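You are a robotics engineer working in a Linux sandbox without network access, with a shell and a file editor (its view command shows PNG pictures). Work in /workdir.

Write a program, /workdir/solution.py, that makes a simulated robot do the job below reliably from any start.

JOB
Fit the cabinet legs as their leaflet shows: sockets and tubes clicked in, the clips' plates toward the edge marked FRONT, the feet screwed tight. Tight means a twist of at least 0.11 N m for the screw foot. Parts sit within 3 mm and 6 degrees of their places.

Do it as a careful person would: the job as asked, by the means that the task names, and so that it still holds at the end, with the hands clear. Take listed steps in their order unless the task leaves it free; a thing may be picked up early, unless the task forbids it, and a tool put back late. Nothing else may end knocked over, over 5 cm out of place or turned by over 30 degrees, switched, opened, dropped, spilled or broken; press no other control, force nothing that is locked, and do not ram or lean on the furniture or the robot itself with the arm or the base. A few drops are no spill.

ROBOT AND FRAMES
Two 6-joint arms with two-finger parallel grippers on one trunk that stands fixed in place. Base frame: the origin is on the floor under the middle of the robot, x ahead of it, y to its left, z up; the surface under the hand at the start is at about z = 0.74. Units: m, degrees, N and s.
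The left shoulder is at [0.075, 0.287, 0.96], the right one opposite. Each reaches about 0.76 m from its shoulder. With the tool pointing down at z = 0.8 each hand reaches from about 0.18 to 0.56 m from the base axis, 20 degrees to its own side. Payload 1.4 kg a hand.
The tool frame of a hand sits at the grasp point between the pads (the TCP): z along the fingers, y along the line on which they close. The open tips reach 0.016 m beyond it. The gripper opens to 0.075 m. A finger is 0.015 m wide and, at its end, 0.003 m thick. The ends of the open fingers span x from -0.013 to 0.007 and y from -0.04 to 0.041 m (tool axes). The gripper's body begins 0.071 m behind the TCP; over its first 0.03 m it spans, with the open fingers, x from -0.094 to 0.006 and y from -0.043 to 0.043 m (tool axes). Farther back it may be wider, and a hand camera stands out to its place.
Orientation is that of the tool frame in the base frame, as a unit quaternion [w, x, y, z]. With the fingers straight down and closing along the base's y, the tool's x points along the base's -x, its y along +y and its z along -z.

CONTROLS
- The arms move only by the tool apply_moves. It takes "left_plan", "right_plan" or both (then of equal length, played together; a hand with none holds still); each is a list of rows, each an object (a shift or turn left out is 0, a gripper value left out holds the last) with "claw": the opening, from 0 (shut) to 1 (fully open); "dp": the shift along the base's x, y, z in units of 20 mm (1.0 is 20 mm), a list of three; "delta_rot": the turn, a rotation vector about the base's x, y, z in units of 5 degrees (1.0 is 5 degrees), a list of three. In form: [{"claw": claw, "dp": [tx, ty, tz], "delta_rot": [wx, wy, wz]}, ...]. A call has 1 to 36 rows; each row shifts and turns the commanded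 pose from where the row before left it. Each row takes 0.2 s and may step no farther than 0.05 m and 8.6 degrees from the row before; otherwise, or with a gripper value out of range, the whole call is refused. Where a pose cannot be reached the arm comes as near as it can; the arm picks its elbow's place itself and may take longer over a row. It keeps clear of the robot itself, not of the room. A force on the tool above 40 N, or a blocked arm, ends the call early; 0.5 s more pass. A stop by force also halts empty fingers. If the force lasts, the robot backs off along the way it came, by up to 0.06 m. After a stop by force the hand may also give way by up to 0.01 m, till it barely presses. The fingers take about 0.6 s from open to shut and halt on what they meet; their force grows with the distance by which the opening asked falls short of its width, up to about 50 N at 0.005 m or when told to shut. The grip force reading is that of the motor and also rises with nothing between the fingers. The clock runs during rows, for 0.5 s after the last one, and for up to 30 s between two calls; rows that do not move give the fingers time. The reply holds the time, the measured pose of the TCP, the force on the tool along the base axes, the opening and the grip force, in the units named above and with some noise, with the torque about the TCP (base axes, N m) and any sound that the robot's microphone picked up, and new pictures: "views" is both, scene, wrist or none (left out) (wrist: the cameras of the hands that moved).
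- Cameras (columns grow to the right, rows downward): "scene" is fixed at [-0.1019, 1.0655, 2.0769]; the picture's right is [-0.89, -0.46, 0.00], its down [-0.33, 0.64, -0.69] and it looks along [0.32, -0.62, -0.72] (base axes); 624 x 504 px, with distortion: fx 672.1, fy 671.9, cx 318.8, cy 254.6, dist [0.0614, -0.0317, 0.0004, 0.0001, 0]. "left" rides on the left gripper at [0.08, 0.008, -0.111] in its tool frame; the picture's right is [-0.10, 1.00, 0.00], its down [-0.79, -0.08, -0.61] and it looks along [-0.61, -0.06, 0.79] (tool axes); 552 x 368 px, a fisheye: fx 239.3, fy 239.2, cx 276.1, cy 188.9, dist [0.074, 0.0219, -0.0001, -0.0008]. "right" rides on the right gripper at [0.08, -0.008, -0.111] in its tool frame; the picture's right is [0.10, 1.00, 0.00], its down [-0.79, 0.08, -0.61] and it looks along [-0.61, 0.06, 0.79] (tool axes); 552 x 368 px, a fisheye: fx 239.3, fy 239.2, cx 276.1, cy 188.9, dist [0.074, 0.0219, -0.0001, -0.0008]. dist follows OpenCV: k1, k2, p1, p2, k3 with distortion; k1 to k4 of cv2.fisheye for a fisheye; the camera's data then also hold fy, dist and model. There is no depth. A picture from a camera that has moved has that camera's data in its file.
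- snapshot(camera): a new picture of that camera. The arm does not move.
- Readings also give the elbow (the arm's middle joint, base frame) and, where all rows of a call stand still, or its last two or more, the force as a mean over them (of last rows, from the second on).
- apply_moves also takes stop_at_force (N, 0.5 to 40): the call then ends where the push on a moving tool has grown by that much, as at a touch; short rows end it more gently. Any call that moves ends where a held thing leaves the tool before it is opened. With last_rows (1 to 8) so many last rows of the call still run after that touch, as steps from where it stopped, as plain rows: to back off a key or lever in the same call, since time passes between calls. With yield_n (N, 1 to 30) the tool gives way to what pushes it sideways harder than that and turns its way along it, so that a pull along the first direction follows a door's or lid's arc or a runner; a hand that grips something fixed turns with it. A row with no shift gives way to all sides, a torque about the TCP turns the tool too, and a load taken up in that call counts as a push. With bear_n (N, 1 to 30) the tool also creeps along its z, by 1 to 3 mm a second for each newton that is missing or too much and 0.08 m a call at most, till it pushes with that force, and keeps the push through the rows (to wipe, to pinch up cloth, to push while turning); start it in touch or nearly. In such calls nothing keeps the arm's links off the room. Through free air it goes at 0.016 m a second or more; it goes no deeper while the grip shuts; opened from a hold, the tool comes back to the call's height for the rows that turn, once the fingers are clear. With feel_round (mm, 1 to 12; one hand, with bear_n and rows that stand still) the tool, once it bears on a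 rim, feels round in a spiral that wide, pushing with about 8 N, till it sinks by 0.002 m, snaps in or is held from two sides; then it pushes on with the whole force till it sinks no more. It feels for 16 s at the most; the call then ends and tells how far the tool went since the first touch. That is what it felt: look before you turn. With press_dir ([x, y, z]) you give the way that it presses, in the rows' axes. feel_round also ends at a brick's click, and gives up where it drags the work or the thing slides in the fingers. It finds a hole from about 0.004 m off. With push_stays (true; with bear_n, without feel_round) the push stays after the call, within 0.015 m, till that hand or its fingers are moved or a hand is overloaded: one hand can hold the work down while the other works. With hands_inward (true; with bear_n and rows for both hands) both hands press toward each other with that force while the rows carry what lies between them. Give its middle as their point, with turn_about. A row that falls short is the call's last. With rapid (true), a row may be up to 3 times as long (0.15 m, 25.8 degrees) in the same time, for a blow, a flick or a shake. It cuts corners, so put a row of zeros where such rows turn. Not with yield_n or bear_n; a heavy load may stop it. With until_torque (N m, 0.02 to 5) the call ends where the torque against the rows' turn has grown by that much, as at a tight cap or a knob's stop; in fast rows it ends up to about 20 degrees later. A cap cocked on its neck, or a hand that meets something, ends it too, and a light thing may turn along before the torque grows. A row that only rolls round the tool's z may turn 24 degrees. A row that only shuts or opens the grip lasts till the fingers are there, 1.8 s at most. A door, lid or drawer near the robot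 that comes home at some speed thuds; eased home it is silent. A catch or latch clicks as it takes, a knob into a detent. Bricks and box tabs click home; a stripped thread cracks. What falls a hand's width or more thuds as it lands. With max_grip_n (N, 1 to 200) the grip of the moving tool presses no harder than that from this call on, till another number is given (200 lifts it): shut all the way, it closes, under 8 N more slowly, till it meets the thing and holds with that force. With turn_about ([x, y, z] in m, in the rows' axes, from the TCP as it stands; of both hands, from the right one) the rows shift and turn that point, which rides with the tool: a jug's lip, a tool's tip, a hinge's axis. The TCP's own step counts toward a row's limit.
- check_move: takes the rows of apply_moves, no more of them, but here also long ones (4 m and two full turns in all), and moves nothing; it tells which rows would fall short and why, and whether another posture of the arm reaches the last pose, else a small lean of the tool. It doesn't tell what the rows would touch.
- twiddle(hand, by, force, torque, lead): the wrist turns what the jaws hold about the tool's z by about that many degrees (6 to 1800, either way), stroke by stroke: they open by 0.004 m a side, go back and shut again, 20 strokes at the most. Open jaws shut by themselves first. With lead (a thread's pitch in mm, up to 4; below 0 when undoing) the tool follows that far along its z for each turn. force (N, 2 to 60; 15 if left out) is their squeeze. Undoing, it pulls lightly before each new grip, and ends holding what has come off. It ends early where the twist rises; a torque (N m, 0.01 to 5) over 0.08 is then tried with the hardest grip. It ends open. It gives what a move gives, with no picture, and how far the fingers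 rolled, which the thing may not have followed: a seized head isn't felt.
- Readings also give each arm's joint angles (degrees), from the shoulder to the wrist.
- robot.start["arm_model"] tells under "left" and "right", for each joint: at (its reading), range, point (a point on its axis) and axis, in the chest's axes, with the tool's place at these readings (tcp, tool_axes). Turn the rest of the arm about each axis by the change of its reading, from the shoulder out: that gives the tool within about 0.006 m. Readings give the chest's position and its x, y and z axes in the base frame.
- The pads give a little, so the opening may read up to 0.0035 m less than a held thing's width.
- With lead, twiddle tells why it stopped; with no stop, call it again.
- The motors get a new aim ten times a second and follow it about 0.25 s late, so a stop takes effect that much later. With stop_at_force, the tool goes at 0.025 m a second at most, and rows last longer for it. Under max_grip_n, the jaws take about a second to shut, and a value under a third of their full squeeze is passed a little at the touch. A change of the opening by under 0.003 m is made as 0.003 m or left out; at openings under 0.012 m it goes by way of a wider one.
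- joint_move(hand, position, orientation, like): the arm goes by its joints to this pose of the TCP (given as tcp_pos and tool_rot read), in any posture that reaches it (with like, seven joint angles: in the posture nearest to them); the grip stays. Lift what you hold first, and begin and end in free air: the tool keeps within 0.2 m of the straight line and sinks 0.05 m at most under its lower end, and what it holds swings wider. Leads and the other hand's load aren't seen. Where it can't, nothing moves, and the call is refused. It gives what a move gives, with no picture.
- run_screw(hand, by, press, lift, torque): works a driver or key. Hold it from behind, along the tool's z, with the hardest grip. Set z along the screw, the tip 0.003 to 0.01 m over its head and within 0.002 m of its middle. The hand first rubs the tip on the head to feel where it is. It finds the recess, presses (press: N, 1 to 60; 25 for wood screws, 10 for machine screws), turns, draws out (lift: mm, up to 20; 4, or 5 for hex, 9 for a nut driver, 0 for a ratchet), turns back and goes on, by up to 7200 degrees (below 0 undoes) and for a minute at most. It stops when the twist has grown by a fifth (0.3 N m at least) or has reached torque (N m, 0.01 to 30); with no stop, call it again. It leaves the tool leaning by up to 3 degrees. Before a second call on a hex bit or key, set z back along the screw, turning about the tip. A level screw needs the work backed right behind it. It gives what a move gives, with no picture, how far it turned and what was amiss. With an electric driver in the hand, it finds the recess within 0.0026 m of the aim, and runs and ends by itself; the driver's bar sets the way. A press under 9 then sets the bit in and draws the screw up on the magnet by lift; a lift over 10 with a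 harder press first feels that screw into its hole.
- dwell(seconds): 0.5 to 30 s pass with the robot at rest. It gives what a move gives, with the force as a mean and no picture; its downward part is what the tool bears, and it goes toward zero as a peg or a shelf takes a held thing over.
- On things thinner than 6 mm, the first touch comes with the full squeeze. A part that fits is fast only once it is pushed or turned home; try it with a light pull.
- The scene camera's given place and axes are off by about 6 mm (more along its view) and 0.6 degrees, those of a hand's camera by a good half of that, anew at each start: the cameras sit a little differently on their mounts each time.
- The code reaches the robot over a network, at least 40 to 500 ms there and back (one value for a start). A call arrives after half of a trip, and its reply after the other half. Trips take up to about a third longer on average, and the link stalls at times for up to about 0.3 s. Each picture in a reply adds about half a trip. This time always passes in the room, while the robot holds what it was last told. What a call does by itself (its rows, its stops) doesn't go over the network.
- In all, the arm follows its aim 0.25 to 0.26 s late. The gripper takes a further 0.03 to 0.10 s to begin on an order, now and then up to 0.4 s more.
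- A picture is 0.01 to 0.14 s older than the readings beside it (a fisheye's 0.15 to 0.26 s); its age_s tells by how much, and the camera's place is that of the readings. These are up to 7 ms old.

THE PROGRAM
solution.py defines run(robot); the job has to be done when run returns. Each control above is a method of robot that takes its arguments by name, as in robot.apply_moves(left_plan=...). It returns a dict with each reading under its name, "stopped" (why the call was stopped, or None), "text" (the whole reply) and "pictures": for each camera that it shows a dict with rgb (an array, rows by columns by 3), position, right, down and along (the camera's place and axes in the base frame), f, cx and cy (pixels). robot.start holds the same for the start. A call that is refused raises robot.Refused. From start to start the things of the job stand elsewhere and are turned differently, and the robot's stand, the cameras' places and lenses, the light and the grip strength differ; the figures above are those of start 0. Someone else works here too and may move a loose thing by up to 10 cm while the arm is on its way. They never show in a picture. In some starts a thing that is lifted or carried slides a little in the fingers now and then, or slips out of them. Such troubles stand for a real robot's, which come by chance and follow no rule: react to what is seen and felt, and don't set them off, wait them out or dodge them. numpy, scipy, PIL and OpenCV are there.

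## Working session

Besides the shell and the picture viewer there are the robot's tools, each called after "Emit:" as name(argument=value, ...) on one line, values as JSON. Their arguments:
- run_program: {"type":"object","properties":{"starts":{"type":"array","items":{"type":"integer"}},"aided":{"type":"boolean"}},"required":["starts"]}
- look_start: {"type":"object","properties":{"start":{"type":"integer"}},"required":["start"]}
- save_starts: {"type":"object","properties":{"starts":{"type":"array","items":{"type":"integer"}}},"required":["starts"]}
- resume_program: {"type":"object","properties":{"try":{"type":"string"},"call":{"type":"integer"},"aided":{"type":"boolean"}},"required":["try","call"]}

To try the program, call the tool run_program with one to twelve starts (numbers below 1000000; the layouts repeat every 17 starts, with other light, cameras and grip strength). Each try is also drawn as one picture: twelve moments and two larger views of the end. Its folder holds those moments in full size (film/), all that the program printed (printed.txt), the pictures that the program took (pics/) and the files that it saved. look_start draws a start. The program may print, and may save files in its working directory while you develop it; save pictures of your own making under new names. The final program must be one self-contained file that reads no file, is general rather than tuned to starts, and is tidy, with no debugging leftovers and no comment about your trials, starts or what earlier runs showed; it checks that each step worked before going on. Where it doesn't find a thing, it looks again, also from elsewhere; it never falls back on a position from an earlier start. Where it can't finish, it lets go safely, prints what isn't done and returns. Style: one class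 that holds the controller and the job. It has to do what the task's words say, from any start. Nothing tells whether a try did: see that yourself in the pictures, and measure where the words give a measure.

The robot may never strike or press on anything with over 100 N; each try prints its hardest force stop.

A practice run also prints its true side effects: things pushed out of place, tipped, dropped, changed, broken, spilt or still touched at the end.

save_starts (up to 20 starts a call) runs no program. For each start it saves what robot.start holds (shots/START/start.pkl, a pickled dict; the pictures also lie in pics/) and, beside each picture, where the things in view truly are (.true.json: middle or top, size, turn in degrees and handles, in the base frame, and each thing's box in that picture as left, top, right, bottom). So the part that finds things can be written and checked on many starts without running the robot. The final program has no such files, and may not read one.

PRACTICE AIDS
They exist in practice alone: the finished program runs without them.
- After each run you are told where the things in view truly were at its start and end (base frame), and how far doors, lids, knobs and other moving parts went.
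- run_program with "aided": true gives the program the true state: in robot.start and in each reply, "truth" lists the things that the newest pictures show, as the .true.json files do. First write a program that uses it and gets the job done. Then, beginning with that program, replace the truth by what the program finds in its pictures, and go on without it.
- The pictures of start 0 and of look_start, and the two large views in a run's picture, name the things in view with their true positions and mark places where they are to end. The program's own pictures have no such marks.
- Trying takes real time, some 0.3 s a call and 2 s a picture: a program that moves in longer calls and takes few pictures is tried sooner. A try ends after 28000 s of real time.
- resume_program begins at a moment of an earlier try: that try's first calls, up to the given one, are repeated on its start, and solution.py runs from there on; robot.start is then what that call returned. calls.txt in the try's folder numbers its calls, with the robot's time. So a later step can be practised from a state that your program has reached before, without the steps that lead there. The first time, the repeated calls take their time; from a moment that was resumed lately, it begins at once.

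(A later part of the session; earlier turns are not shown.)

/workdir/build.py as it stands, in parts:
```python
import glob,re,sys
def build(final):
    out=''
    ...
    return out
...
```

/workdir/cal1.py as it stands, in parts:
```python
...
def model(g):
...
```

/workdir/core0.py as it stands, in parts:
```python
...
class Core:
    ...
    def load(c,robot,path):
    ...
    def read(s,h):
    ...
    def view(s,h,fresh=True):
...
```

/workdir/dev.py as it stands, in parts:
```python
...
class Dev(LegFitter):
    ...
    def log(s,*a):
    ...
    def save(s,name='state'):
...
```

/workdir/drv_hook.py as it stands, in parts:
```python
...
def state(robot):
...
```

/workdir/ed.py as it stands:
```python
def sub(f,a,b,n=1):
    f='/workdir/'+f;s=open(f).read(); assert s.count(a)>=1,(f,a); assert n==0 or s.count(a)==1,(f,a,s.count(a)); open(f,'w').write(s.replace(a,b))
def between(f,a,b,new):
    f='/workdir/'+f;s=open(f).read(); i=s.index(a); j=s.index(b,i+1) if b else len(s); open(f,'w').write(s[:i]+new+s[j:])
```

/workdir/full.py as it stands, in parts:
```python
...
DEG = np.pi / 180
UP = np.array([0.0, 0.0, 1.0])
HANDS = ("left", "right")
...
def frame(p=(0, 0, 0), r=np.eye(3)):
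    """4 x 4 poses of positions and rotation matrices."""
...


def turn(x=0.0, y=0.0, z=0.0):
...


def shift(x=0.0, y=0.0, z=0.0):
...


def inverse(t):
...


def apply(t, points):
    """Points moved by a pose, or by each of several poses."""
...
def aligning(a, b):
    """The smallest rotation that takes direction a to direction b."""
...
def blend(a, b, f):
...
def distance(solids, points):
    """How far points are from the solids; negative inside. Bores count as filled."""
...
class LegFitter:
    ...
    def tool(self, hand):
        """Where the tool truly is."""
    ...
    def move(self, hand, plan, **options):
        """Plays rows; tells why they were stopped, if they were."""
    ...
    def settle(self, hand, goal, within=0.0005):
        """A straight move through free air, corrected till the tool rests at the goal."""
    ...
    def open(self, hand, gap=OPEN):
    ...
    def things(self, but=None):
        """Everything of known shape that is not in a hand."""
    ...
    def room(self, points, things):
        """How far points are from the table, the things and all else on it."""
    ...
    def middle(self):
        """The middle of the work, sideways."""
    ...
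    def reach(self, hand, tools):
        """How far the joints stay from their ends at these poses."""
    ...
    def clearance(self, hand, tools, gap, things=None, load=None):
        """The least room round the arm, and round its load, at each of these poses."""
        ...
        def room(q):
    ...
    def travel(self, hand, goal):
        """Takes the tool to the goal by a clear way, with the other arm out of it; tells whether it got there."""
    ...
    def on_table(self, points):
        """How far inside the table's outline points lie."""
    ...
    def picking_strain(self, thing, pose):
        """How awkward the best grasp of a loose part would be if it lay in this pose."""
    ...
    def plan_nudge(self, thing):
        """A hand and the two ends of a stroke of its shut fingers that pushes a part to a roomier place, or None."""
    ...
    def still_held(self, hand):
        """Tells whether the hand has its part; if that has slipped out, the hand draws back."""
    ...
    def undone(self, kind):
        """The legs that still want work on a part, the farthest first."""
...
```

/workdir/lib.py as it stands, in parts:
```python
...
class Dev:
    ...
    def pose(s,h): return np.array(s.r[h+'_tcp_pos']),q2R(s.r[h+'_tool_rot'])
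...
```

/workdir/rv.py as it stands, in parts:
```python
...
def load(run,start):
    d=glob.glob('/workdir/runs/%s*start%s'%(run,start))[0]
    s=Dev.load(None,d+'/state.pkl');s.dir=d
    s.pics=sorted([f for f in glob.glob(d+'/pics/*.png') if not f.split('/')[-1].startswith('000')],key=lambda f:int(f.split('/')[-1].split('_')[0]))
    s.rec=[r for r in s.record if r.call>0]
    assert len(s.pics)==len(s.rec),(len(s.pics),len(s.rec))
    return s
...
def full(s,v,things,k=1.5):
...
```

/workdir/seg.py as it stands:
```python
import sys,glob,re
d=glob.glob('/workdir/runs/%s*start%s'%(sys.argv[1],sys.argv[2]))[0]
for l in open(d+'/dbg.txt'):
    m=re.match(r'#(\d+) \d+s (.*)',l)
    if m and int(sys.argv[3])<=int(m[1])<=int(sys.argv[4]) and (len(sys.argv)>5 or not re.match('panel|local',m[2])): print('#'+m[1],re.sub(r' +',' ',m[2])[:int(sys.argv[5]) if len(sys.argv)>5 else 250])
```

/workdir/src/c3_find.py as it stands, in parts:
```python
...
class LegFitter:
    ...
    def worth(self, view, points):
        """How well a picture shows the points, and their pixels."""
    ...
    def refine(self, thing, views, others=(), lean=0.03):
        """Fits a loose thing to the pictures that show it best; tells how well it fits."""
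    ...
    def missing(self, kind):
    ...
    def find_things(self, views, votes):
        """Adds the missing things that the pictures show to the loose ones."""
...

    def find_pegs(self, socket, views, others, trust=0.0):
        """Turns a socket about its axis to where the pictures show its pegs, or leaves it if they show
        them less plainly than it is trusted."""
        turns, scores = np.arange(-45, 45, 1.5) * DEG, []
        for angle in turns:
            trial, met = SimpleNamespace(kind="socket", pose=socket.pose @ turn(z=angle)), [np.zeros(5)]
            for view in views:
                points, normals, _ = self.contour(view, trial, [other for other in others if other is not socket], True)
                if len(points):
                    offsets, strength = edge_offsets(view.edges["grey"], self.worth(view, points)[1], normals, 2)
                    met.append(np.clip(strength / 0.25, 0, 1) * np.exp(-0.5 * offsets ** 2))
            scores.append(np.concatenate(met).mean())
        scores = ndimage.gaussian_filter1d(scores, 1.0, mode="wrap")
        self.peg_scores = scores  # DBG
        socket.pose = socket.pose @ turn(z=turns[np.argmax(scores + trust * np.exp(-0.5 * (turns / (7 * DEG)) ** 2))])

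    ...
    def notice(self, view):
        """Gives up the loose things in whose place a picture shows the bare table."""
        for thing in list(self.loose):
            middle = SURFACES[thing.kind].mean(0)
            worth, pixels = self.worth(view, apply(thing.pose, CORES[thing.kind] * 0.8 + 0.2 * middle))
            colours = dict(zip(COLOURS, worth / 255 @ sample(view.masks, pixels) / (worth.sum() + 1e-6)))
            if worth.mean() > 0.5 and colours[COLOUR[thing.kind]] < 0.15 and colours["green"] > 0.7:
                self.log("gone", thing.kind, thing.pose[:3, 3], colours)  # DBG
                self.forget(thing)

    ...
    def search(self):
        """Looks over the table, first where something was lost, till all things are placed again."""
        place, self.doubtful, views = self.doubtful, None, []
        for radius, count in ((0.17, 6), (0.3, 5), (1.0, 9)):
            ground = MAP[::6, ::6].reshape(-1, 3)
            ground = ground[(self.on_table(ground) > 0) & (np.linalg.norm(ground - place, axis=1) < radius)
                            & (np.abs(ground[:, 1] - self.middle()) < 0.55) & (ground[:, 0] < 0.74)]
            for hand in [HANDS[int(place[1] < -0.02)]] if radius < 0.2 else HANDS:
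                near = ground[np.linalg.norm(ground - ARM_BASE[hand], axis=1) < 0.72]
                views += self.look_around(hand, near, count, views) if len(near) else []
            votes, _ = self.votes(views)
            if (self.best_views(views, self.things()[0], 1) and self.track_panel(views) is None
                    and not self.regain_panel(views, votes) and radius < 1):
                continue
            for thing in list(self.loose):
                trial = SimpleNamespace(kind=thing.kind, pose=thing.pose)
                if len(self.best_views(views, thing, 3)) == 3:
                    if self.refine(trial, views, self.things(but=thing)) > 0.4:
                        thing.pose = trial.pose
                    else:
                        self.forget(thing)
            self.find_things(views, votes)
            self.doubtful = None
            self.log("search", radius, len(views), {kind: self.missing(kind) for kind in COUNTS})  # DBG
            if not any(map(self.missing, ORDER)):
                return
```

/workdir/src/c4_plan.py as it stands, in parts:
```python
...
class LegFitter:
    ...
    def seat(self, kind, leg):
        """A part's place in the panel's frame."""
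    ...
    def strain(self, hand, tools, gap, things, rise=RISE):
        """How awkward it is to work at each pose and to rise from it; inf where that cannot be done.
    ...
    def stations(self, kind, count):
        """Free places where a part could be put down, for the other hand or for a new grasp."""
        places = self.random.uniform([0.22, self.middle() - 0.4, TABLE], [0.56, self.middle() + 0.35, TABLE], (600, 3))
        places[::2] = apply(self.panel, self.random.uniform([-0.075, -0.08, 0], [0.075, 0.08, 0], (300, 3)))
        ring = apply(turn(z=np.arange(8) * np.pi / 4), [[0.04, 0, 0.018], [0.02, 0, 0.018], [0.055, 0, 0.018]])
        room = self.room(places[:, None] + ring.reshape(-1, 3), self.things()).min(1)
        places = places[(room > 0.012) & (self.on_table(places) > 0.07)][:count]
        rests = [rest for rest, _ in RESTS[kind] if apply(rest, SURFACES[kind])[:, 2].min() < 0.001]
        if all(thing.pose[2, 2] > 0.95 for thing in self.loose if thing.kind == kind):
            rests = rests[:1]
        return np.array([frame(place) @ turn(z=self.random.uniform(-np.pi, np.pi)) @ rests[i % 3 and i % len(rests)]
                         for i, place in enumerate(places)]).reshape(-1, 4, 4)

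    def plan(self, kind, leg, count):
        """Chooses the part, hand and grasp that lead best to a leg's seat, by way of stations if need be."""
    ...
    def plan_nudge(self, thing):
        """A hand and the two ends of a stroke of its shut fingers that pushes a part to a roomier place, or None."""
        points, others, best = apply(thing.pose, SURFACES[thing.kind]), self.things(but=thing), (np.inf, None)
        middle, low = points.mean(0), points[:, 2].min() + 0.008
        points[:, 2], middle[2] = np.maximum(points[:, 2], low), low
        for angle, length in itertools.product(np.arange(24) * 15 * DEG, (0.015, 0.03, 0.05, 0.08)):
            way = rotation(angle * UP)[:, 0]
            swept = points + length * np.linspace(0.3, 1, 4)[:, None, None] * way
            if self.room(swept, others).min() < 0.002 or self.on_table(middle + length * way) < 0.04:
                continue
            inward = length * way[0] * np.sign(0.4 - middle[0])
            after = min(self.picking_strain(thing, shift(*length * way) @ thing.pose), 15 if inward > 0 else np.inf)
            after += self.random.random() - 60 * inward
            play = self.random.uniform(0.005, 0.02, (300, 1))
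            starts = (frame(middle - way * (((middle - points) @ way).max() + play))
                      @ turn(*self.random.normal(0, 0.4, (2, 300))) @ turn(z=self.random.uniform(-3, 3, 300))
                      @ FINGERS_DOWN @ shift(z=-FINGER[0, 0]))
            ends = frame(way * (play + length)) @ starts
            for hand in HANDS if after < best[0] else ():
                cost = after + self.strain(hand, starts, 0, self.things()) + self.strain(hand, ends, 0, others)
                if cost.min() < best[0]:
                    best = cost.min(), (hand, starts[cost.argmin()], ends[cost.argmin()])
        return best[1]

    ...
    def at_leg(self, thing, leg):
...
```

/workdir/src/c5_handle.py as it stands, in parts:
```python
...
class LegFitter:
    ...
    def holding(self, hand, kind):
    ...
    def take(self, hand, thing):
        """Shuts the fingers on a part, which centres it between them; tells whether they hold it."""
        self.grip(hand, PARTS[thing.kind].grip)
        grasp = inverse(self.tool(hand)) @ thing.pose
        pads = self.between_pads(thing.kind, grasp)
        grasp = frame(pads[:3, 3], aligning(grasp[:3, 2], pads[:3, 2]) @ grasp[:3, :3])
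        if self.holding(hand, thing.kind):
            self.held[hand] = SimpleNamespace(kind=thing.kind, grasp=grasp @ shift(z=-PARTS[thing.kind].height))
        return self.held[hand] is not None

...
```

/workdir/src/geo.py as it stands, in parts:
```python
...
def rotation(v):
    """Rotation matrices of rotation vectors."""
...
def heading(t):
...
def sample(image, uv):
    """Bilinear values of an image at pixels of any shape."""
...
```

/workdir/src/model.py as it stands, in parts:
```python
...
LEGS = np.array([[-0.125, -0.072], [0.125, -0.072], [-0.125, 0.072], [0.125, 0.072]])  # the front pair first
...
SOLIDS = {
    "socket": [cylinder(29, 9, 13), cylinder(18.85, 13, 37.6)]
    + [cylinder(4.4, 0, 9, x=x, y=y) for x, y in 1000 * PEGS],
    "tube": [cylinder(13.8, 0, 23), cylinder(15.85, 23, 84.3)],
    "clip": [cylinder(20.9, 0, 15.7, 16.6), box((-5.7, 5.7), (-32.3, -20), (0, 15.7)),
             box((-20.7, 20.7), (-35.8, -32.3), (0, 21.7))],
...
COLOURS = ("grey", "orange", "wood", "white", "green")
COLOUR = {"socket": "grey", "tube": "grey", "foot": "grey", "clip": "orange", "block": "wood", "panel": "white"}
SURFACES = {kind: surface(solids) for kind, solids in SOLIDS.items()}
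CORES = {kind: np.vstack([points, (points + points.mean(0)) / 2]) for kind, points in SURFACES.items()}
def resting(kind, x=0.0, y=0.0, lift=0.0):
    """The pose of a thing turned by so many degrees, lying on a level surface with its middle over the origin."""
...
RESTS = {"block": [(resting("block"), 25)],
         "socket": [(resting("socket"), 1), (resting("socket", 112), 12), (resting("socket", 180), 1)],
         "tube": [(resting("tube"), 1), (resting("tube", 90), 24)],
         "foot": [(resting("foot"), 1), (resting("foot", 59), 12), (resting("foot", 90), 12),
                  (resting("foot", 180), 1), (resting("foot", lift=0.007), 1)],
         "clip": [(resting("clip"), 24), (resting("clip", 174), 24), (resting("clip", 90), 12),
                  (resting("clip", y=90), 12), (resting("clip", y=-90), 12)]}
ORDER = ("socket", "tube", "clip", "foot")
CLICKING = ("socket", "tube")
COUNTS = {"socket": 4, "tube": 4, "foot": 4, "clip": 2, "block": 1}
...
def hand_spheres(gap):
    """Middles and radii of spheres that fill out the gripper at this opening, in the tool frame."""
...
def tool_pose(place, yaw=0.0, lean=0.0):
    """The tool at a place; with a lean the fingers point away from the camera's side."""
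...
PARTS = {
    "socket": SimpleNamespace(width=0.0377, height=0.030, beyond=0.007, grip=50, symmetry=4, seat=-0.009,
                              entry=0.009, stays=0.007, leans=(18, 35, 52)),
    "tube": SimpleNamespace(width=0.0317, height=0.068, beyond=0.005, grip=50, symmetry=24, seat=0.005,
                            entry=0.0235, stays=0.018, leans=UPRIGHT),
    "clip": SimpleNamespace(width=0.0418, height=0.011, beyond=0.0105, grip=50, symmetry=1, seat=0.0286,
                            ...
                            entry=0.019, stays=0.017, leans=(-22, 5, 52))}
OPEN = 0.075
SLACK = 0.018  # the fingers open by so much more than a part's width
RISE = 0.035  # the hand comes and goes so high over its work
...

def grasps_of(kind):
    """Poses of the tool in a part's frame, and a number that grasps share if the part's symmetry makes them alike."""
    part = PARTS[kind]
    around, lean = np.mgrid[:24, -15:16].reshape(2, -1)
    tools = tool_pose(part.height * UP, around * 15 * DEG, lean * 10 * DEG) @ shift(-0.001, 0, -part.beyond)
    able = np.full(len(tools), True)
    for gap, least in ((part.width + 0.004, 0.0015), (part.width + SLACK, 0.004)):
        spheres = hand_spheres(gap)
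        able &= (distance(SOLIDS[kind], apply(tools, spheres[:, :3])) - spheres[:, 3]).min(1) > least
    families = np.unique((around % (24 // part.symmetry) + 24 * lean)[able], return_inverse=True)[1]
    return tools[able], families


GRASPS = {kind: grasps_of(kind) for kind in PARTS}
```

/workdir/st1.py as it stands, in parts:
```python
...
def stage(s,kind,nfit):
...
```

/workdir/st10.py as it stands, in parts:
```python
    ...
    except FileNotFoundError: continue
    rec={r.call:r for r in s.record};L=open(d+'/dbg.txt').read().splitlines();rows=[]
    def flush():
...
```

View /workdir/pics/m.png

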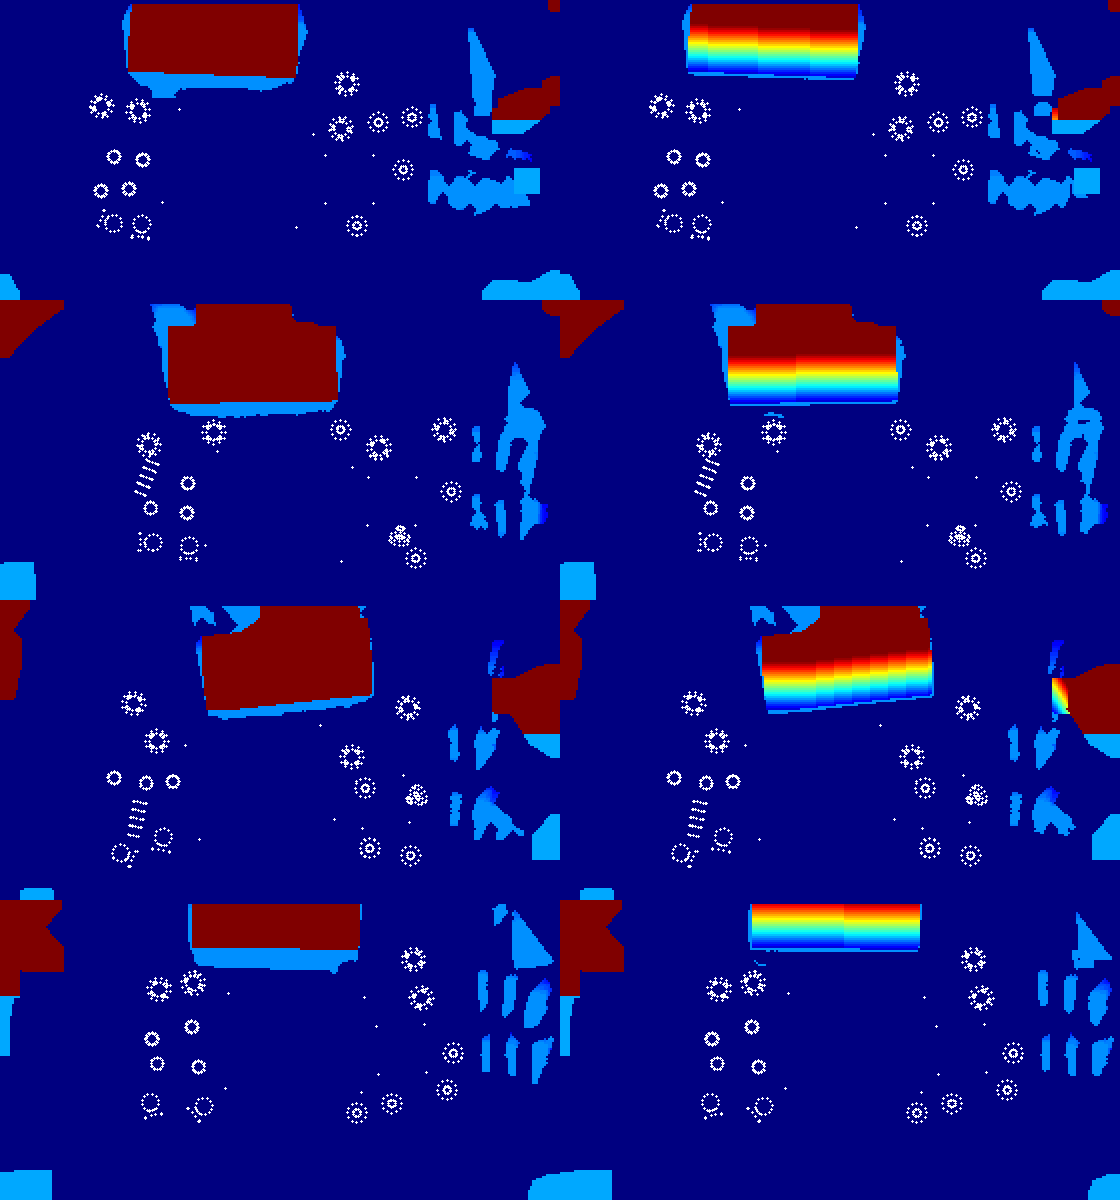

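```bash
cd /workdir && python3 st13.py 35 37 38 39 41 44 45 49 >/dev/null; cat > st14.py <<'EOF'
from st1 import *
def base(st,pre='g'):
    s=Dev.load(None,f'sets/{pre}{st}.pkl');s.log=lambda *a:None;return s
def cases(st,n,seed=0):
    rng=np.random.default_rng(seed+int(st))
    for kind in ORDER:
        s=base(st);loose0=list(s.loose)
        for _ in range(n):
            s.loose=list(loose0);k=rng.integers(COUNTS[kind]);leg=stage(s,kind,k)
            mine=[t for t in s.loose if t.kind==kind];rng.shuffle(mine)
            s.loose=[t for t in s.loose if not any(t is m for m in mine)];old=mine[0]
            stage(s,kind,COUNTS[kind]-1);leg=[l for l in range(COUNTS[kind]) if (kind,l) not in s.fitted][0]
            for _ in range(200):
                u=rng.random();to=apply(s.panel,[*LEGS[rng.integers(COUNTS[kind])],0]);p=old.pose[:3,3]*(1-u)+u*to+rng.normal(0,.05,3)
                rests=[r for r,_ in RESTS[kind] if apply(r,SURFACES[kind])[:,2].min()<.001]
                rest=rests[1] if kind=='tube' else rests[rng.integers(len(rests))]
                over=distance(SOLIDS['panel'],apply(inverse(s.panel),np.array([p[0],p[1],TABLE+.01])))<0
                t=SimpleNamespace(kind=kind,pose=shift(p[0],p[1],PANEL_TOP if over else TABLE)@turn(z=rng.uniform(0,6.3))@rest)
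                P=apply(t.pose,np.vstack([SURFACES[kind],CORES[kind]]));P[:,2]=np.maximum(P[:,2],(PANEL_TOP if over else TABLE)+.012)
                if s.room(P,s.things()).min()>.0 and s.on_table(p)>.02 and p[0]>.19: break
            else: continue
            s.loose.append(t);yield s,t,leg
if __name__=='__main__':
  for st in sys.argv[1:]:
    out=[];n=0
    for s,t,leg in cases(st,15):
        n+=1;c=s.picking_strain(t,t.pose)
        if np.isinf(c): out.append('%s%d%s%s'%(t.kind[0],np.arccos(t.pose[2,2])/DEG,(apply(inverse(s.panel),t.pose[:3,3])[:2]*100).round().astype(int).tolist(),'N' if s.plan_nudge(t) else '!'))
    print(st,n,len(out),*out,flush=True)
EOF
(python3 st14.py 34 35 36 37 38 39 > a.txt &  python3 st14.py 40 41 43 44 45 49 > b.txt; wait); cat a.txt b.txt
```

```text
34 60 21 s179[-33, 9]N s179[-24, 12]N s179[5, -7]N s111[-36, -1]N s179[-6, 9]N s111[-14, 2]N s179[-27, 9]N t89[-20, -12]N c89[-10, -17]N c89[-14, -18]N c173[9, -2]N c89[-11, 1]N c89[-11, -19]N c89[0, -5]N c89[5, -18]N c89[-29, -9]N c89[-16, -19]N f179[4, -8]N f179[-1, 4]N f179[20, -2]! f179[41, 22]N
35 60 16 s179[-9, 1]N s179[-25, 22]N s179[-8, 6]N s179[24, 8]N s179[20, 13]N t89[-20, -7]N t89[-19, -3]N c89[-19, -11]N c89[-10, 0]N c89[-18, -19]N c89[-6, -9]N c89[-13, -10]N c89[-19, -8]N c89[-29, -15]N f179[21, -13]N f179[8, -5]N
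36 60 18 s111[-17, 14]N s179[23, 19]N s179[-11, 17]N s111[-32, 15]N s179[2, 14]! s179[21, 18]N t89[-20, 2]N t89[-20, 14]N c89[-19, -15]N c89[6, -6]N c89[-30, -9]N c89[-32, -7]N c89[-5, -8]N c89[-17, -15]N f179[23, -8]N f179[40, 9]N f179[-13, 1]N f179[13, -3]N
37 60 17 s179[-29, -9]N s179[3, -3]N s179[-4, 1]N s179[-33, -3]N s179[-4, -10]N s179[-5, -8]N s111[-6, -7]N t89[20, 4]N c89[34, 16]N c89[-9, 6]N c89[-14, -5]N c89[27, 12]N c89[0, -8]N c89[34, 10]N f58[-9, 2]N f179[-32, 17]N f179[2, -3]N
38 60 19 s179[31, -11]N s179[-26, -15]N s111[20, -6]N s179[5, 1]N s179[-9, -4]N s179[20, -6]N t89[22, -8]N c89[21, 20]N c89[24, 5]N c89[-2, -7]N c89[18, 22]N c89[14, 18]N c89[29, 12]N c89[15, 14]N c89[21, -12]! c89[24, 16]N c89[-14, -9]N f58[-11, 12]N f179[-24, -2]N
39 60 18 s179[-9, 3]N s179[-15, -3]N s179[23, 8]N s179[-2, 4]N s179[1, -2]N s179[-19, 8]! c173[-7, -17]N c89[-24, -16]N c89[4, 1]N c0[-18, -17]N c89[-20, -9]N c89[5, -9]N c89[-22, -10]N f179[5, 14]! f179[44, -2]N f179[21, 12]N f58[18, -16]N f179[4, -2]N
40 60 20 s179[23, 11]N s179[-1, -1]N s111[-2, 8]N s179[-10, 0]N s179[12, 1]N s179[24, 8]N s179[37, 14]N s179[12, 0]N t89[11, -2]N c89[-33, -13]N c89[-23, -8]N c89[-29, -4]N c89[-8, -11]N f58[15, -8]N f179[24, -21]N f179[-3, -4]N f179[34, 3]N f179[2, -11]N f179[3, -3]N f179[22, -2]N
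41 60 20 s179[8, 5]N s111[-2, 8]N s111[-23, 9]N s111[20, 4]N s179[5, -1]N s179[-26, 13]N s179[-20, 8]N t89[8, 10]N t89[-18, -2]N c89[-32, -4]N c89[9, 2]N c0[-13, -1]N c89[1, -4]N f179[11, -18]N f179[36, -5]N f179[34, -13]N f179[5, -5]N f179[-23, 8]N f179[24, 8]N f179[-13, 2]N
43 60 21 s111[-24, 14]N s179[5, 9]N s179[21, 18]N s179[-25, 9]N s179[-16, 15]N s179[32, 22]N s179[6, 1]N t89[-13, 0]N t89[-9, -4]N c89[-24, -5]N c89[-31, -19]N c89[-20, -14]N c89[-31, -7]N c89[-29, -3]N c89[-16, -19]N c89[-21, -12]N f179[1, -4]N f179[-1, -4]N f179[3, -10]N f179[16, 10]N f179[20, -13]N
44 60 22 s179[8, 7]N s179[-27, 6]N s179[1, 4]N s179[-8, 1]N s179[-24, 9]N s179[4, 11]N s179[6, 10]N s111[-20, 13]N s179[1, -7]N t89[-17, 5]N t89[-19, 0]N t89[-8, 1]N t89[-16, -3]N c89[0, -8]N c89[-30, -8]N c89[-15, -16]N c89[-28, -6]N f179[27, 15]N f179[15, 0]N f58[11, -1]N f179[20, -9]! f58[19, -6]N
45 60 24 s179[-1, 3]N s179[20, 3]! s179[24, -13]N s179[-16, -3]N s179[4, -9]N s111[25, -15]N t89[3, -9]N t89[6, -2]N c89[22, -9]N c89[22, -2]N c89[21, 13]N c89[14, 3]N c0[8, 7]N c89[5, 0]N c89[12, 0]N c89[-2, 12]N c89[8, 0]N c89[-1, 3]N c89[23, 0]N f179[-39, 4]N f179[-21, -12]N f179[-1, -11]N f179[-41, 3]N f89[6, -6]N
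49 60 19 s179[8, 1]N s179[2, -2]N s179[38, 18]N s179[-10, 14]! s179[-20, 19]N t89[17, 2]N c89[-25, -14]N c0[8, -8]N c89[-16, -3]N c89[-5, -11]N c89[-18, -5]N c89[-23, -3]N c89[2, -8]N f58[13, -15]N f58[16, -16]N f179[26, 18]N f179[9, 1]N f89[17, -14]N f179[20, -15]N
```

```bash
cd /workdir && grep -c "" runs/*/dbg.txt | awk -F: '$2>500' | wc -l; grep "LOST" runs/*/dbg.txt | cut -c1-220; echo; grep -l "SLIPPED" runs/*/dbg.txt; cat > st15.py <<'EOF'
from rv import *
for d in sorted(glob.glob('runs/0[23]*')):
    try: L=open(d+'/dbg.txt').read().splitlines();s=pickle.load(open(d+'/state.pkl','rb'))
    except Exception: continue
    for i,l in enumerate(L):
        if 'LOST' in l:
            c=int(l.split()[0][1:]);kind=[x.split()[3] for x in L[:i] if ' plan ' in x][-1];pk=[x for x in L[:i] if ' pick ' in x][-1]
            seen={}
            for r in s['record']:
                if c<r.call<c+30:
                    for t in r.truth or []:
                        if kind in t['name']: seen[tuple(np.round(t['centre'],2))]=(t['centre'],t['tilt'])
            before=set(tuple(np.round(t['centre'],2)) for r in s['record'] if r.call<c for t in r.truth or [] if kind in t['name'])
            print(d,c,kind,pk[:60],l[l.index('['):][:25],[v for k,v in seen.items() if k not in before])
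EOF
python3 st15.py
```

```text
14
runs/028_start57/dbg.txt:#600 1388s LOST right [ 378.7 -319.5  822.4] lag [0. 0. 0.] F [0.4, -0.1, -0.1] T [0.0, 0.01, 0.02] gap 0.0179 0.2 ['stops so far: 1, the hardest at 46 N', 'stopped in row 5 (right hand): the hel
runs/036_start79/dbg.txt:#373 869s LOST left [403.5  25.4 881.1] lag [0. 0. 0.] F [0.9, -0.5, 0.9] T [-0.01, -0.02, 0.02] gap 0.0 39.3 ['stopped in row 9 (left hand): the held thing left the tool; the commanded pose is n

runs/028_start57 600 foot #596 1379s pick right foot [ 0.3786 -0.3152  0.7472] 0.6 0.2 [ 378.7 -319.5  822.4] la [([0.378, -0.318, 0.801], 0), ([0.447, 0.078, 0.883], 1)]
runs/036_start79 373 tube #366 855s pick left tube [0.4979 0.3014 0.7558] 0.77 -0.1 1. [403.5  25.4 881.1] lag [ [([0.447, 0.078, 0.774], 90), ([0.45, 0.079, 0.808], 89), ([0.47, -0.065, 0.82], 2)]
```

```bash
cd /workdir && python3 seg.py 036 79 360 400 260; ls runs/036_start79/o | awk -F_ '$1>=364 && $1<=375'; sed -n 364,375p runs/036_start79/calls.txt
```

```text
#362 panel 0.84 [ 0.8 -0.3 -0.8 -0.1 -0.4 0. ]
#362 INSPECT tube 3 0.8 0.1 -0.0 -0.7 -0.0 0.1 0.0
#362 plan tube 2 left 6.9 -90
#366 pick left tube [0.4979 0.3014 0.7558] 0.77 -0.1 1.2 -0.6 -0.0 -0.0 -0.1 
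#369 lowered [-1.4 -0.5 0.8]
#372 load 0.65 0.9 1.7 -1.6 -0.5 -0.1 -0.9
#373 STOP left [403.5 25.4 881.1] lag [ 94.5 207.8 -84.6] F [0.9, -0.5, 0.9] T [-0.01, -0.02, 0.02] gap 0.0 39.3 ['stopped in row 9 (left hand): the held thing left the tool; the commanded pose is now the measured one']
#373 LOST left [403.5 25.4 881.1] lag [0. 0. 0.] F [0.9, -0.5, 0.9] T [-0.01, -0.02, 0.02] gap 0.0 39.3 ['stopped in row 9 (left hand): the held thing left the tool; the commanded pose is now the measured one']
#387 panel 0.76 [-1.8 -3. 0.6 -0. 0.1 0.1]
#387 search 0.17 6 {'socket': 0, 'tube': 0, 'foot': 0, 'clip': 0, 'block': 0}
#387 plan tube 2 right 3.4 -40
#391 pick right tube [0.4618 0.1012 0.7739] 0.76 -0.8 1.1 0.2 -0.2 0.1 0.1 
#393 lowered [ 1.2 -0.4 -0.4]
#396 load 0.65 0.2 0.4 0.8 0.5 -0.2 0.0
#398 load 0.72 -0.7 0.6 -0.2 0.5 0.4 -0.0
#400  put [-0.9 -0.8 0.8] [-0.2 0.2 0. ] lag [ 0.9 0.2 -3.8] F [-0.5, -0.4, 4.3] Tz 0.02 gap 0.0307 
366_80.png
372_81.png
364 850.1 s apply_moves
365 854.7 s apply_moves
366 855.0 s snapshot
367 856.8 s apply_moves
368 858.3 s apply_moves
369 860.4 s apply_moves
370 862.1 s apply_moves
371 864.1 s apply_moves
372 864.4 s snapshot
373 868.6 s apply_moves
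374 870.5 s apply_moves
375 872.0 s apply_moves
```

```bash
cd /workdir && cat > st16.py <<'EOF'
import glob,re,numpy as np
# in-hand changes of the load between consecutive measurements of one grasp
for d in sorted(glob.glob('runs/03[346]*')+glob.glob('runs/028*')):
    try: L=open(d+'/dbg.txt').read().splitlines()
    except Exception: continue
    out=[];n=0;kind=None
    for l in L:
        w=l.split()
        if w[2]=='plan' or w[2]=='RESEAT': kind=w[3];n=0
        if w[2]=='load':
            n+=1;v=np.array(w[4:10],float)
            if n<=2 and (np.linalg.norm(v[:3])>3.5 or np.linalg.norm(v[3:5])>4 or float(w[3])<.35): out.append('%s%s/%d:%.0fmm,%.0fd,%s'%(kind[0],w[0],n,np.linalg.norm(v[:3]),np.linalg.norm(v[3:]),w[3]))
    print(d[5:],*out)
EOF
python3 st16.py
```

```text
028_start56 s#218/1:6mm,0d,0.63
028_start57
028_start58 s#147/1:6mm,0d,0.54 f#824/1:4mm,1d,0.56
028_start59 s#311/1:7mm,0d,0.66 s#337/1:4mm,1d,0.59
028_start60
028_start61 t#519/2:5mm,5d,0.55
033_start62 s#90/1:4mm,2d,0.54
033_start63 s#194/1:5mm,0d,0.64
033_start64 s#92/1:5mm,1d,0.52 s#149/1:5mm,0d,0.54
033_start65 s#148/1:4mm,1d,0.55 s#197/1:0mm,0d,0.06 s#199/2:0mm,0d,0.06 s#222/1:4mm,2d,0.57
033_start66 s#92/1:4mm,1d,0.58
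033_start67 s#102/1:4mm,0d,0.56 s#286/1:4mm,1d,0.56
034_start62 s#225/1:4mm,0d,0.57
034_start65 f#819/1:4mm,1d,0.62
034_start67
034_start68 s#176/1:7mm,1d,0.66 t#354/1:5mm,3d,0.31 t#356/2:5mm,3d,0.32 t#379/1:0mm,0d,0.29 t#381/2:0mm,0d,0.3
034_start69 t#291/1:0mm,0d,0.22 t#293/2:0mm,0d,0.23
034_start70
034_start71 s#202/1:4mm,1d,0.53
036_start74 s#190/1:6mm,1d,0.62 t#330/2:4mm,2d,0.74
036_start75 s#145/1:5mm,0d,0.65 t#289/1:6mm,3d,0.74 t#291/2:4mm,3d,0.59
036_start76 s#106/1:4mm,1d,0.56
036_start79 s#119/1:5mm,1d,0.6 s#121/2:4mm,0d,0.55 s#206/1:5mm,1d,0.58 t#310/2:5mm,4d,0.82
036_start80
036_start81 s#92/1:6mm,2d,0.53 f#952/1:4mm,0d,0.61
036_start82 s#94/1:4mm,1d,0.59 s#182/1:4mm,2d,0.6 f#921/1:5mm,1d,0.6
```

```bash
cd /workdir && grep -n "GRASPS\|\.height\b\|\.beyond\|between_pads" src/*.py | grep -v "miss.height\|self.height" | cut -c1-170
```

```text
src/c4_plan.py:53:        grasps, families = GRASPS[kind]
src/c4_plan.py:74:        (grasps, families), gap = GRASPS[kind], PARTS[kind].width + SLACK
src/c4_plan.py:94:        tools, others = pose @ GRASPS[thing.kind][0], self.things(but=thing)
src/c4_plan.py:147:            grasps = tool_pose(part.height * UP, -STROKE_STEP * np.arange(90), lean) @ shift(-0.001, 0, -part.beyond)
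src/c5_handle.py:11:    def between_pads(self, kind, grasp):
src/c5_handle.py:14:        touch = apply(grasp, PARTS[kind].height * UP) * [1, 0, 1]
src/c5_handle.py:21:        pads = self.between_pads(thing.kind, grasp)
src/c5_handle.py:24:            self.held[hand] = SimpleNamespace(kind=thing.kind, grasp=grasp @ shift(z=-PARTS[thing.kind].height))
src/c5_handle.py:38:        pads, expected = view.tool @ self.between_pads(load.kind, load.grasp), part.pose
src/c5_handle.py:361:        seat, grasps = self.fitted.pop((kind, leg)), GRASPS[kind][0]
src/model.py:172:    tools = tool_pose(part.height * UP, around * 15 * DEG, lean * 10 * DEG) @ shift(-0.001, 0, -part.beyond)
src/model.py:181:GRASPS = {kind: grasps_of(kind) for kind in PARTS}
```

```bash
cd /workdir && python3 - <<'EOF'
from ed import *
between('src/model.py',"def grasps_of(kind):",None,'''def grasps_of(kind):
    """Poses of the tool in a part's frame, a number that grasps share if the part's symmetry makes them alike,
    and what each costs."""
    part = PARTS[kind]
    holds = np.array([(part.height, part.beyond, 0, 0)] + SPARE_HOLDS.get(kind, []))
    hold, around, lean = np.mgrid[:len(holds), :24, -15:16].reshape(3, -1)
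    height, beyond, least_lean, cost = holds[hold].T
    tools = tool_pose(height[:, None] * UP, around * 15 * DEG, lean * 10 * DEG) @ shift(-0.001, 0, -beyond)
    able = np.abs(lean * 10) >= least_lean
    for gap, least in ((part.width + 0.004, 0.0015), (part.width + SLACK, 0.004)):
        spheres = hand_spheres(gap)
        able &= (distance(SOLIDS[kind], apply(tools, spheres[:, :3])) - spheres[:, 3]).min(1) > least
    families = np.unique((around % (24 // part.symmetry) + 24 * (lean + 31 * hold))[able], return_inverse=True)[1]
    return SimpleNamespace(tools=tools[able], families=families, costs=cost[able])


GRASPS = {kind: grasps_of(kind) for kind in PARTS}
''')
sub('src/model.py',"OPEN = 0.075\n",'''# Other holds, for a part that has fallen awkwardly: the touch's height and place as above, the least lean, the cost.
SPARE_HOLDS = {"tube": [(0.042, 0.005, 40, 5)], "foot": [(0.030, 0.0135, 90, 5)]}
OPEN = 0.075
''')
sub('src/c4_plan.py','''        grasps, families = GRASPS[kind]
        least = np.full((2, families.max() + 1), np.inf)
        for row, hand in zip(least, HANDS):
            np.minimum.at(row, families, strain(hand, grasps))
''','''        grasps = GRASPS[kind]
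        least = np.full((2, grasps.families.max() + 1), np.inf)
        for row, hand in zip(least, HANDS):
            np.minimum.at(row, grasps.families, strain(hand, grasps.tools) + grasps.costs)
''')
sub('src/c4_plan.py',"        (grasps, families), gap = GRASPS[kind], PARTS[kind].width + SLACK\n","        grasps, families, gap = GRASPS[kind].tools, GRASPS[kind].families, PARTS[kind].width + SLACK\n")
sub('src/c4_plan.py',"pose @ GRASPS[thing.kind][0], self","pose @ GRASPS[thing.kind].tools, self")
sub('src/c5_handle.py',"self.fitted.pop((kind, leg)), GRASPS[kind][0]","self.fitted.pop((kind, leg)), GRASPS[kind].tools[GRASPS[kind].costs == 0]")
sub('src/c5_handle.py',"        touch = apply(grasp, PARTS[kind].height * UP) * [1, 0, 1]\n","        touch = apply(grasp, (PARTS[kind].beyond * UP - grasp[:3, 3]) @ axis * UP) * [1, 0, 1]\n")
between('src/c5_handle.py',"        grasp = frame(pads[:3, 3], aligning(","        return self.held[hand] is not None",'''        height = (pads - grasp)[:3, 3] @ pads[:3, 2]
        grasp = frame(pads[:3, 3], aligning(grasp[:3, 2], pads[:3, 2]) @ grasp[:3, :3]) @ shift(z=-height)
        if self.holding(hand, thing.kind):
            self.held[hand] = SimpleNamespace(kind=thing.kind, grasp=grasp)
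''')
EOF
python3 build.py; cat > st17.py <<'EOF'
from st14 import *
print({k:(len(g.tools),int((g.costs>0).sum())) for k,g in GRASPS.items()})
for st in sys.argv[2:]:
    out=[];n=0;t0=time.time()
    for s,t,leg in cases(st,15):
        if t.kind[0] not in sys.argv[1] or t.pose[2,2]>.95: continue
        n+=1;c=s.picking_strain(t,t.pose);tag='%s%d'%(t.kind[0],np.arccos(t.pose[2,2])/DEG)
        if np.isinf(c): out.append(tag+'X');continue
        p=s.plan(t.kind,leg,45) or s.plan(t.kind,leg,150)
        out.append(tag+(':%.0f'%p.cost if p else 'NOPLAN'))
    print(st,n,*sorted(out),'%.0fs'%(time.time()-t0),flush=True)
EOF
(python3 st17.py tfs 34 35 36  > a.txt &  python3 st17.py tfs 40 41 43 > b.txt; wait); cat a.txt b.txt
```

```text
{'socket': (456, 0), 'tube': (1320, 576), 'clip': (244, 0), 'foot': (1080, 336)}
34 37 f179:13 f179:16 f179:31 f179X f58:2 f58:2 f58:2 f58:4 f89:3 f89:3 f89:3 s111:10 s111:10 s111:9 s111NOPLAN s111X s111X s179X s179X s179X s179X s179X t89:3 t89:3 t89:3 t89:3 t89:3 t89:3 t89:7 t89:7 t89:7 t89:7 t89:7 t89:7 t89:8 t89:8 t89X 153s
35 31 f179:15 f179:29 f58:2 f58:3 f58:7 f89:3 f89:3 f89:5 s111NOPLAN s111NOPLAN s111NOPLAN s179X s179X s179X s179X s179X t89:3 t89:3 t89:3 t89:3 t89:3 t89:3 t89:3 t89:3 t89:5 t89:7 t89:7 t89:8 t89:8 t89X t89X 132s
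36 36 f179NOPLAN f179X f179X f179X f58:2 f58:2 f58:4 f58:6 f89:3 f89:3 f89:3 f89:3 s111NOPLAN s111NOPLAN s111NOPLAN s111X s111X s179X s179X s179X s179X t89:12 t89:3 t89:3 t89:3 t89:3 t89:3 t89:3 t89:3 t89:3 t89:3 t89:4 t89:7 t89:7 t89:7 t89X 164s
{'socket': (456, 0), 'tube': (1320, 576), 'clip': (244, 0), 'foot': (1080, 336)}
40 36 f179:13 f179:13 f179:13 f179:16 f179X f179X f58:2 f58X f89:4 f89:6 s111NOPLAN s111NOPLAN s111NOPLAN s111X s179X s179X s179X s179X s179X s179X s179X t89:12 t89:3 t89:3 t89:3 t89:3 t89:3 t89:3 t89:4 t89:7 t89:7 t89:7 t89:7 t89:7 t89:8 t89X 162s
41 37 f179:15 f179:15 f179:17 f179:27 f179NOPLAN f179X f179X f58:2 f58:5 f89:3 f89:4 f89:6 s111:10 s111:11 s111:9 s111X s111X s111X s179X s179X s179X s179X t89:14 t89:3 t89:3 t89:3 t89:3 t89:3 t89:3 t89:3 t89:3 t89:4 t89:5 t89:7 t89:7 t89:7 t89X 131s
43 37 f179:14 f179:17 f179:18 f179X f179X f58:0 f58:1 f58:2 f58:3 f89:10 f89:3 f89:4 s111:10 s111:8 s111NOPLAN s111X s179X s179X s179X s179X s179X s179X t89:12 t89:20 t89:3 t89:3 t89:3 t89:3 t89:3 t89:3 t89:3 t89:3 t89:6 t89:7 t89:8 t89X t89X 101s
```

```bash
cd /workdir && python3 - <<'EOF'
from ed import *
between('src/c4_plan.py',"        middle, low = points.mean(0), points[:, 2].min() + 0.008","            inward = length",'''        middle, bottom = points.mean(0), points[:, 2].min()
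        middle[2] = bottom + (0.008 if thing.pose[2, 2] > 0.5 else 0.55 * np.ptp(points[:, 2]))
        points[:, 2] = np.maximum(points[:, 2], bottom + 0.008)
        least = min(self.room(points, others).min() - 0.001, 0.002)
        for angle, length in itertools.product(np.arange(24) * 15 * DEG, (0.015, 0.03, 0.05, 0.08)):
            way = rotation(angle * UP)[:, 0]
            swept = points + length * np.linspace(0.3, 1, 4)[:, None, None] * way
            if self.room(swept, others).min() < least or self.on_table(middle + length * way) < 0.04:
                continue
''')
sub('src/c4_plan.py','''        """A hand and the two ends of a stroke of its shut fingers that pushes a part to a roomier place, or None."""''',
'''        """A hand and the two ends of a stroke of its shut fingers that pushes a part to a roomier place, or None.
        A part that has fallen over is pushed higher up, so that it may tip again."""''')
sub('src/c4_plan.py','''        rests = [rest for rest, _ in RESTS[kind] if apply(rest, SURFACES[kind])[:, 2].min() < 0.001]
        if all(thing.pose[2, 2] > 0.95 for thing in self.loose if thing.kind == kind):
            rests = rests[:1]
''','''        fallen = any(thing.pose[2, 2] < 0.95 for thing in self.loose if thing.kind == kind)
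        rests = SETTINGS[kind] if fallen else SETTINGS[kind][:1]
''')
sub('src/model.py','''ORDER = ("socket",''','''# The ways a part may be put down for a new grasp, the proper one first; a tilted socket rights itself.
SETTINGS = {"socket": [resting("socket"), resting("socket", 112), resting("socket", 25), resting("socket", 18, 18)],
            "tube": [resting("tube"), resting("tube", 90)],
            "foot": [resting("foot"), resting("foot", 59), resting("foot", 90), resting("foot", 105)],
            "clip": [rest for rest, _ in RESTS["clip"][:3]]}
ORDER = ("socket",''')
sub('src/c3_find.py',"    def find_pegs(self",'''    def colours_on(self, views, kind, poses):
        """For a thing in each of these poses: how well the pictures show its place, and the share of each colour."""
        points = apply(poses, 0.8 * CORES[kind] + 0.2 * SURFACES[kind].mean(0))
        seen = [(*self.worth(view, points), view.masks) for view in views]
        weight = sum(worth.mean(-1) for worth, _, _ in seen)
        colours = sum((worth[..., None] * sample(masks, pixels)).mean(-2) for worth, pixels, masks in seen)
        return weight, dict(zip(COLOURS, (colours / 255).T / (weight + 1e-6)))

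    def find_on_legs(self, views, kind):
        """Looks for a missing part on the legs. If it has dropped into its place it is fitted, else loose."""
        part, found = PARTS[kind], []
        for leg in [leg for leg in range(COUNTS[kind]) if (kind, leg) not in self.fitted]:
            spins = turn(z=np.arange(24 if kind == "clip" else 1) * 15 * DEG)
            heights = shift(z=np.linspace(0, part.entry, int(part.entry / 0.003) + 1))[:, None]
            poses = (self.panel @ heights @ self.seat(kind, leg) @ spins).reshape(-1, 4, 4)
            shares = self.colours_on(views, kind, poses)[1][COLOUR[kind]]
            found += [SimpleNamespace(kind=kind, pose=poses[i], leg=leg) for i in np.argsort(-shares)[:12]
                      if shares[i] > 0.45]
        for thing in found:
            self.refine(thing, views, self.things(), lean=0.08)
        self.log("on legs", kind, [(thing.leg, round(thing.support, 2)) for thing in found])  # DBG
        thing = max(found, key=lambda thing: thing.support, default=None)
        if thing and thing.support > 0.45:
            pose = inverse(self.panel) @ thing.pose
            if pose[2, 3] - part.seat < part.stays and self.at_leg(thing, thing.leg):
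                self.fitted[kind, thing.leg] = shift(*LEGS[thing.leg], pose[2, 3]) @ turn(z=heading(pose))
                self.unsure.add(thing.leg)
            else:
                self.loose.append(thing)

    def find_pegs(self''')
between('src/c3_find.py',"            middle = SURFACES[thing.kind].mean(0)\n            worth, pixels","                self.log(\"gone\"",'''            weight, colours = self.colours_on([view], thing.kind, thing.pose)
            if weight > 0.5 and colours[COLOUR[thing.kind]] < 0.15 and colours["green"] > 0.7:
''')
sub('src/c3_find.py','''            self.find_things(views, votes)
            self.doubtful = None
''','''            self.find_things(views, votes)
            for below, kind in zip(ORDER, ORDER[1:]):
                if self.missing(kind) and not self.undone(below):
                    self.find_on_legs(views, kind)
            self.doubtful = None
''')
EOF
python3 build.py; grep -n "def sample" -A12 src/*.py | head -30;  grep -n "^def shift" -A8 src/geo.py; (python3 st17.py fs 34 35 36  > a.txt &  python3 st17.py fs 40 41 43 > b.txt; wait); cat a.txt b.txt
```

```text
src/geo.py:222:def sample(image, uv):
src/geo.py-223-    """Bilinear values of an image at pixels of any shape."""
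src/geo.py-224-    flat = uv.reshape(-1, 2).astype(np.float32)
src/geo.py-225-    count = len(flat)
src/geo.py-226-    flat = np.resize(flat, (count // 1000 + 1, 1000, 2))
src/geo.py-227-    values = cv2.remap(image, flat, None, cv2.INTER_LINEAR, borderMode=cv2.BORDER_REPLICATE)
src/geo.py-228-    return values.reshape((-1,) + image.shape[2:])[:count].reshape(uv.shape[:-1] + image.shape[2:])
src/geo.py-229-
src/geo.py-230-
src/geo.py-231-def dark_spots(rgb):
src/geo.py-232-    """Middles of small dark spots on a pale ground."""
src/geo.py-233-    grey = cv2.GaussianBlur(rgb.astype(np.float32).mean(2), (0, 0), 0.6)
src/geo.py-234-    ground = cv2.morphologyEx(grey, cv2.MORPH_CLOSE, cv2.getStructuringElement(cv2.MORPH_ELLIPSE, (33, 33)))
54:def shift(x=0.0, y=0.0, z=0.0):
55-    return frame(np.stack(np.broadcast_arrays(x, y, z), -1))
56-
57-
58-def inverse(t):
59-    r = np.swapaxes(t[..., :3, :3], -1, -2)
60-    return frame(-(r @ t[..., :3, 3:])[..., 0], r)
61-
62-
{'socket': (456, 0), 'tube': (1320, 576), 'clip': (244, 0), 'foot': (1080, 336)}
34 22 f179:13 f179:13 f179:15 f179X f58:2 f58:2 f58:2 f58:4 f89:3 f89:3 f89:3 s111:13 s111:5 s111:9 s111:9 s111X s111X s179X s179X s179X s179X s179X 61s
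35 16 f179:15 f179:17 f58:2 f58:3 f58:7 f89:3 f89:3 f89:5 s111:5 s111:5 s111:5 s179X s179X s179X s179X s179X 49s
36 21 f179:18 f179X f179X f179X f58:2 f58:2 f58:4 f58:6 f89:3 f89:3 f89:3 f89:3 s111:5 s111:6 s111:6 s111X s111X s179X s179X s179X s179X 54s
{'socket': (456, 0), 'tube': (1320, 576), 'clip': (244, 0), 'foot': (1080, 336)}
40 21 f179:13 f179:15 f179:15 f179:17 f179X f179X f58:2 f58X f89:4 f89:6 s111:5 s111:5 s111:7 s111X s179X s179X s179X s179X s179X s179X s179X 45s
41 22 f179:13 f179:14 f179:15 f179:15 f179:15 f179X f179X f58:2 f58:5 f89:3 f89:4 f89:6 s111:5 s111:5 s111:7 s111X s111X s111X s179X s179X s179X s179X 50s
43 22 f179:14 f179:15 f179:17 f179X f179X f58:0 f58:1 f58:2 f58:3 f89:10 f89:3 f89:4 s111:11 s111:8 s111:9 s111X s179X s179X s179X s179X s179X s179X 44s
```

```bash
cd /workdir && cat > drv_drop.py <<'EOF'
import sys,os;sys.path.insert(0,'/workdir')
from dev import *
class Drop(Dev):
    """practice only: lets parts fall on purpose to exercise the recovery"""
    def carry(s,hand,pose):
        kind=s.held[hand].kind;n=s.__dict__.setdefault('drops',{}).setdefault(kind,0);rng=np.random.default_rng()
        caller=traceback.extract_stack()[-2].name
        if caller=='offer' and n<{'socket':3,'tube':2,'clip':2,'foot':4}[kind] and s.__dict__.get('lastdrop')!=len(s.fitted):
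            s.drops[kind]+=1;s.lastdrop=len(s.fitted);g=inverse(s.held[hand].grasp);now=s.tool(hand)@s.held[hand].grasp
            if kind!='socket' and n==0:
                ok=s.travel(hand,pose@g);s.settle(hand,shift(z=-.008)@pose@g);how='over leg'
            else:
                for _ in range(200):
                    P=blend(now,pose,rng.uniform(.2,.9));P[2,3]=rng.uniform(.80,.87);a=rng.uniform(0,6.3)
                    P[:3,:3]=rotation(rng.uniform(30,100)*DEG*np.array([np.cos(a),np.sin(a),0]))[:3,:3]@P[:3,:3]
                    T=(P@g)[None]
                    if s.reach(hand,T)[0]>5*DEG and s.clearance(hand,T,.075,load=s.held[hand])[0]>.02 and s.travel(hand,T[0]): break
                how='tilt %d'%(np.arccos(P[2,2])/DEG)
            s.log('DROP',kind,how,s.tool(hand)[:3,3]);s.move(hand,[{'claw':.9},{},{},{}])
            return s.still_held(hand)
        return Dev.carry(s,hand,pose)
    def search(s):
        Dev.search(s);s.log('  loose',[(t.kind[0],int(np.arccos(t.pose[2,2])/DEG),t.pose[:3,3].round(3).tolist()) for t in s.loose if t.pose[2,2]<.95 or t.pose[2,3]>.75])
def run(robot):
    s=Drop(robot)
    try: s.run()
    finally: s.save()
EOF
cp drv_drop.py solution.py
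```

```text
(no output)
```

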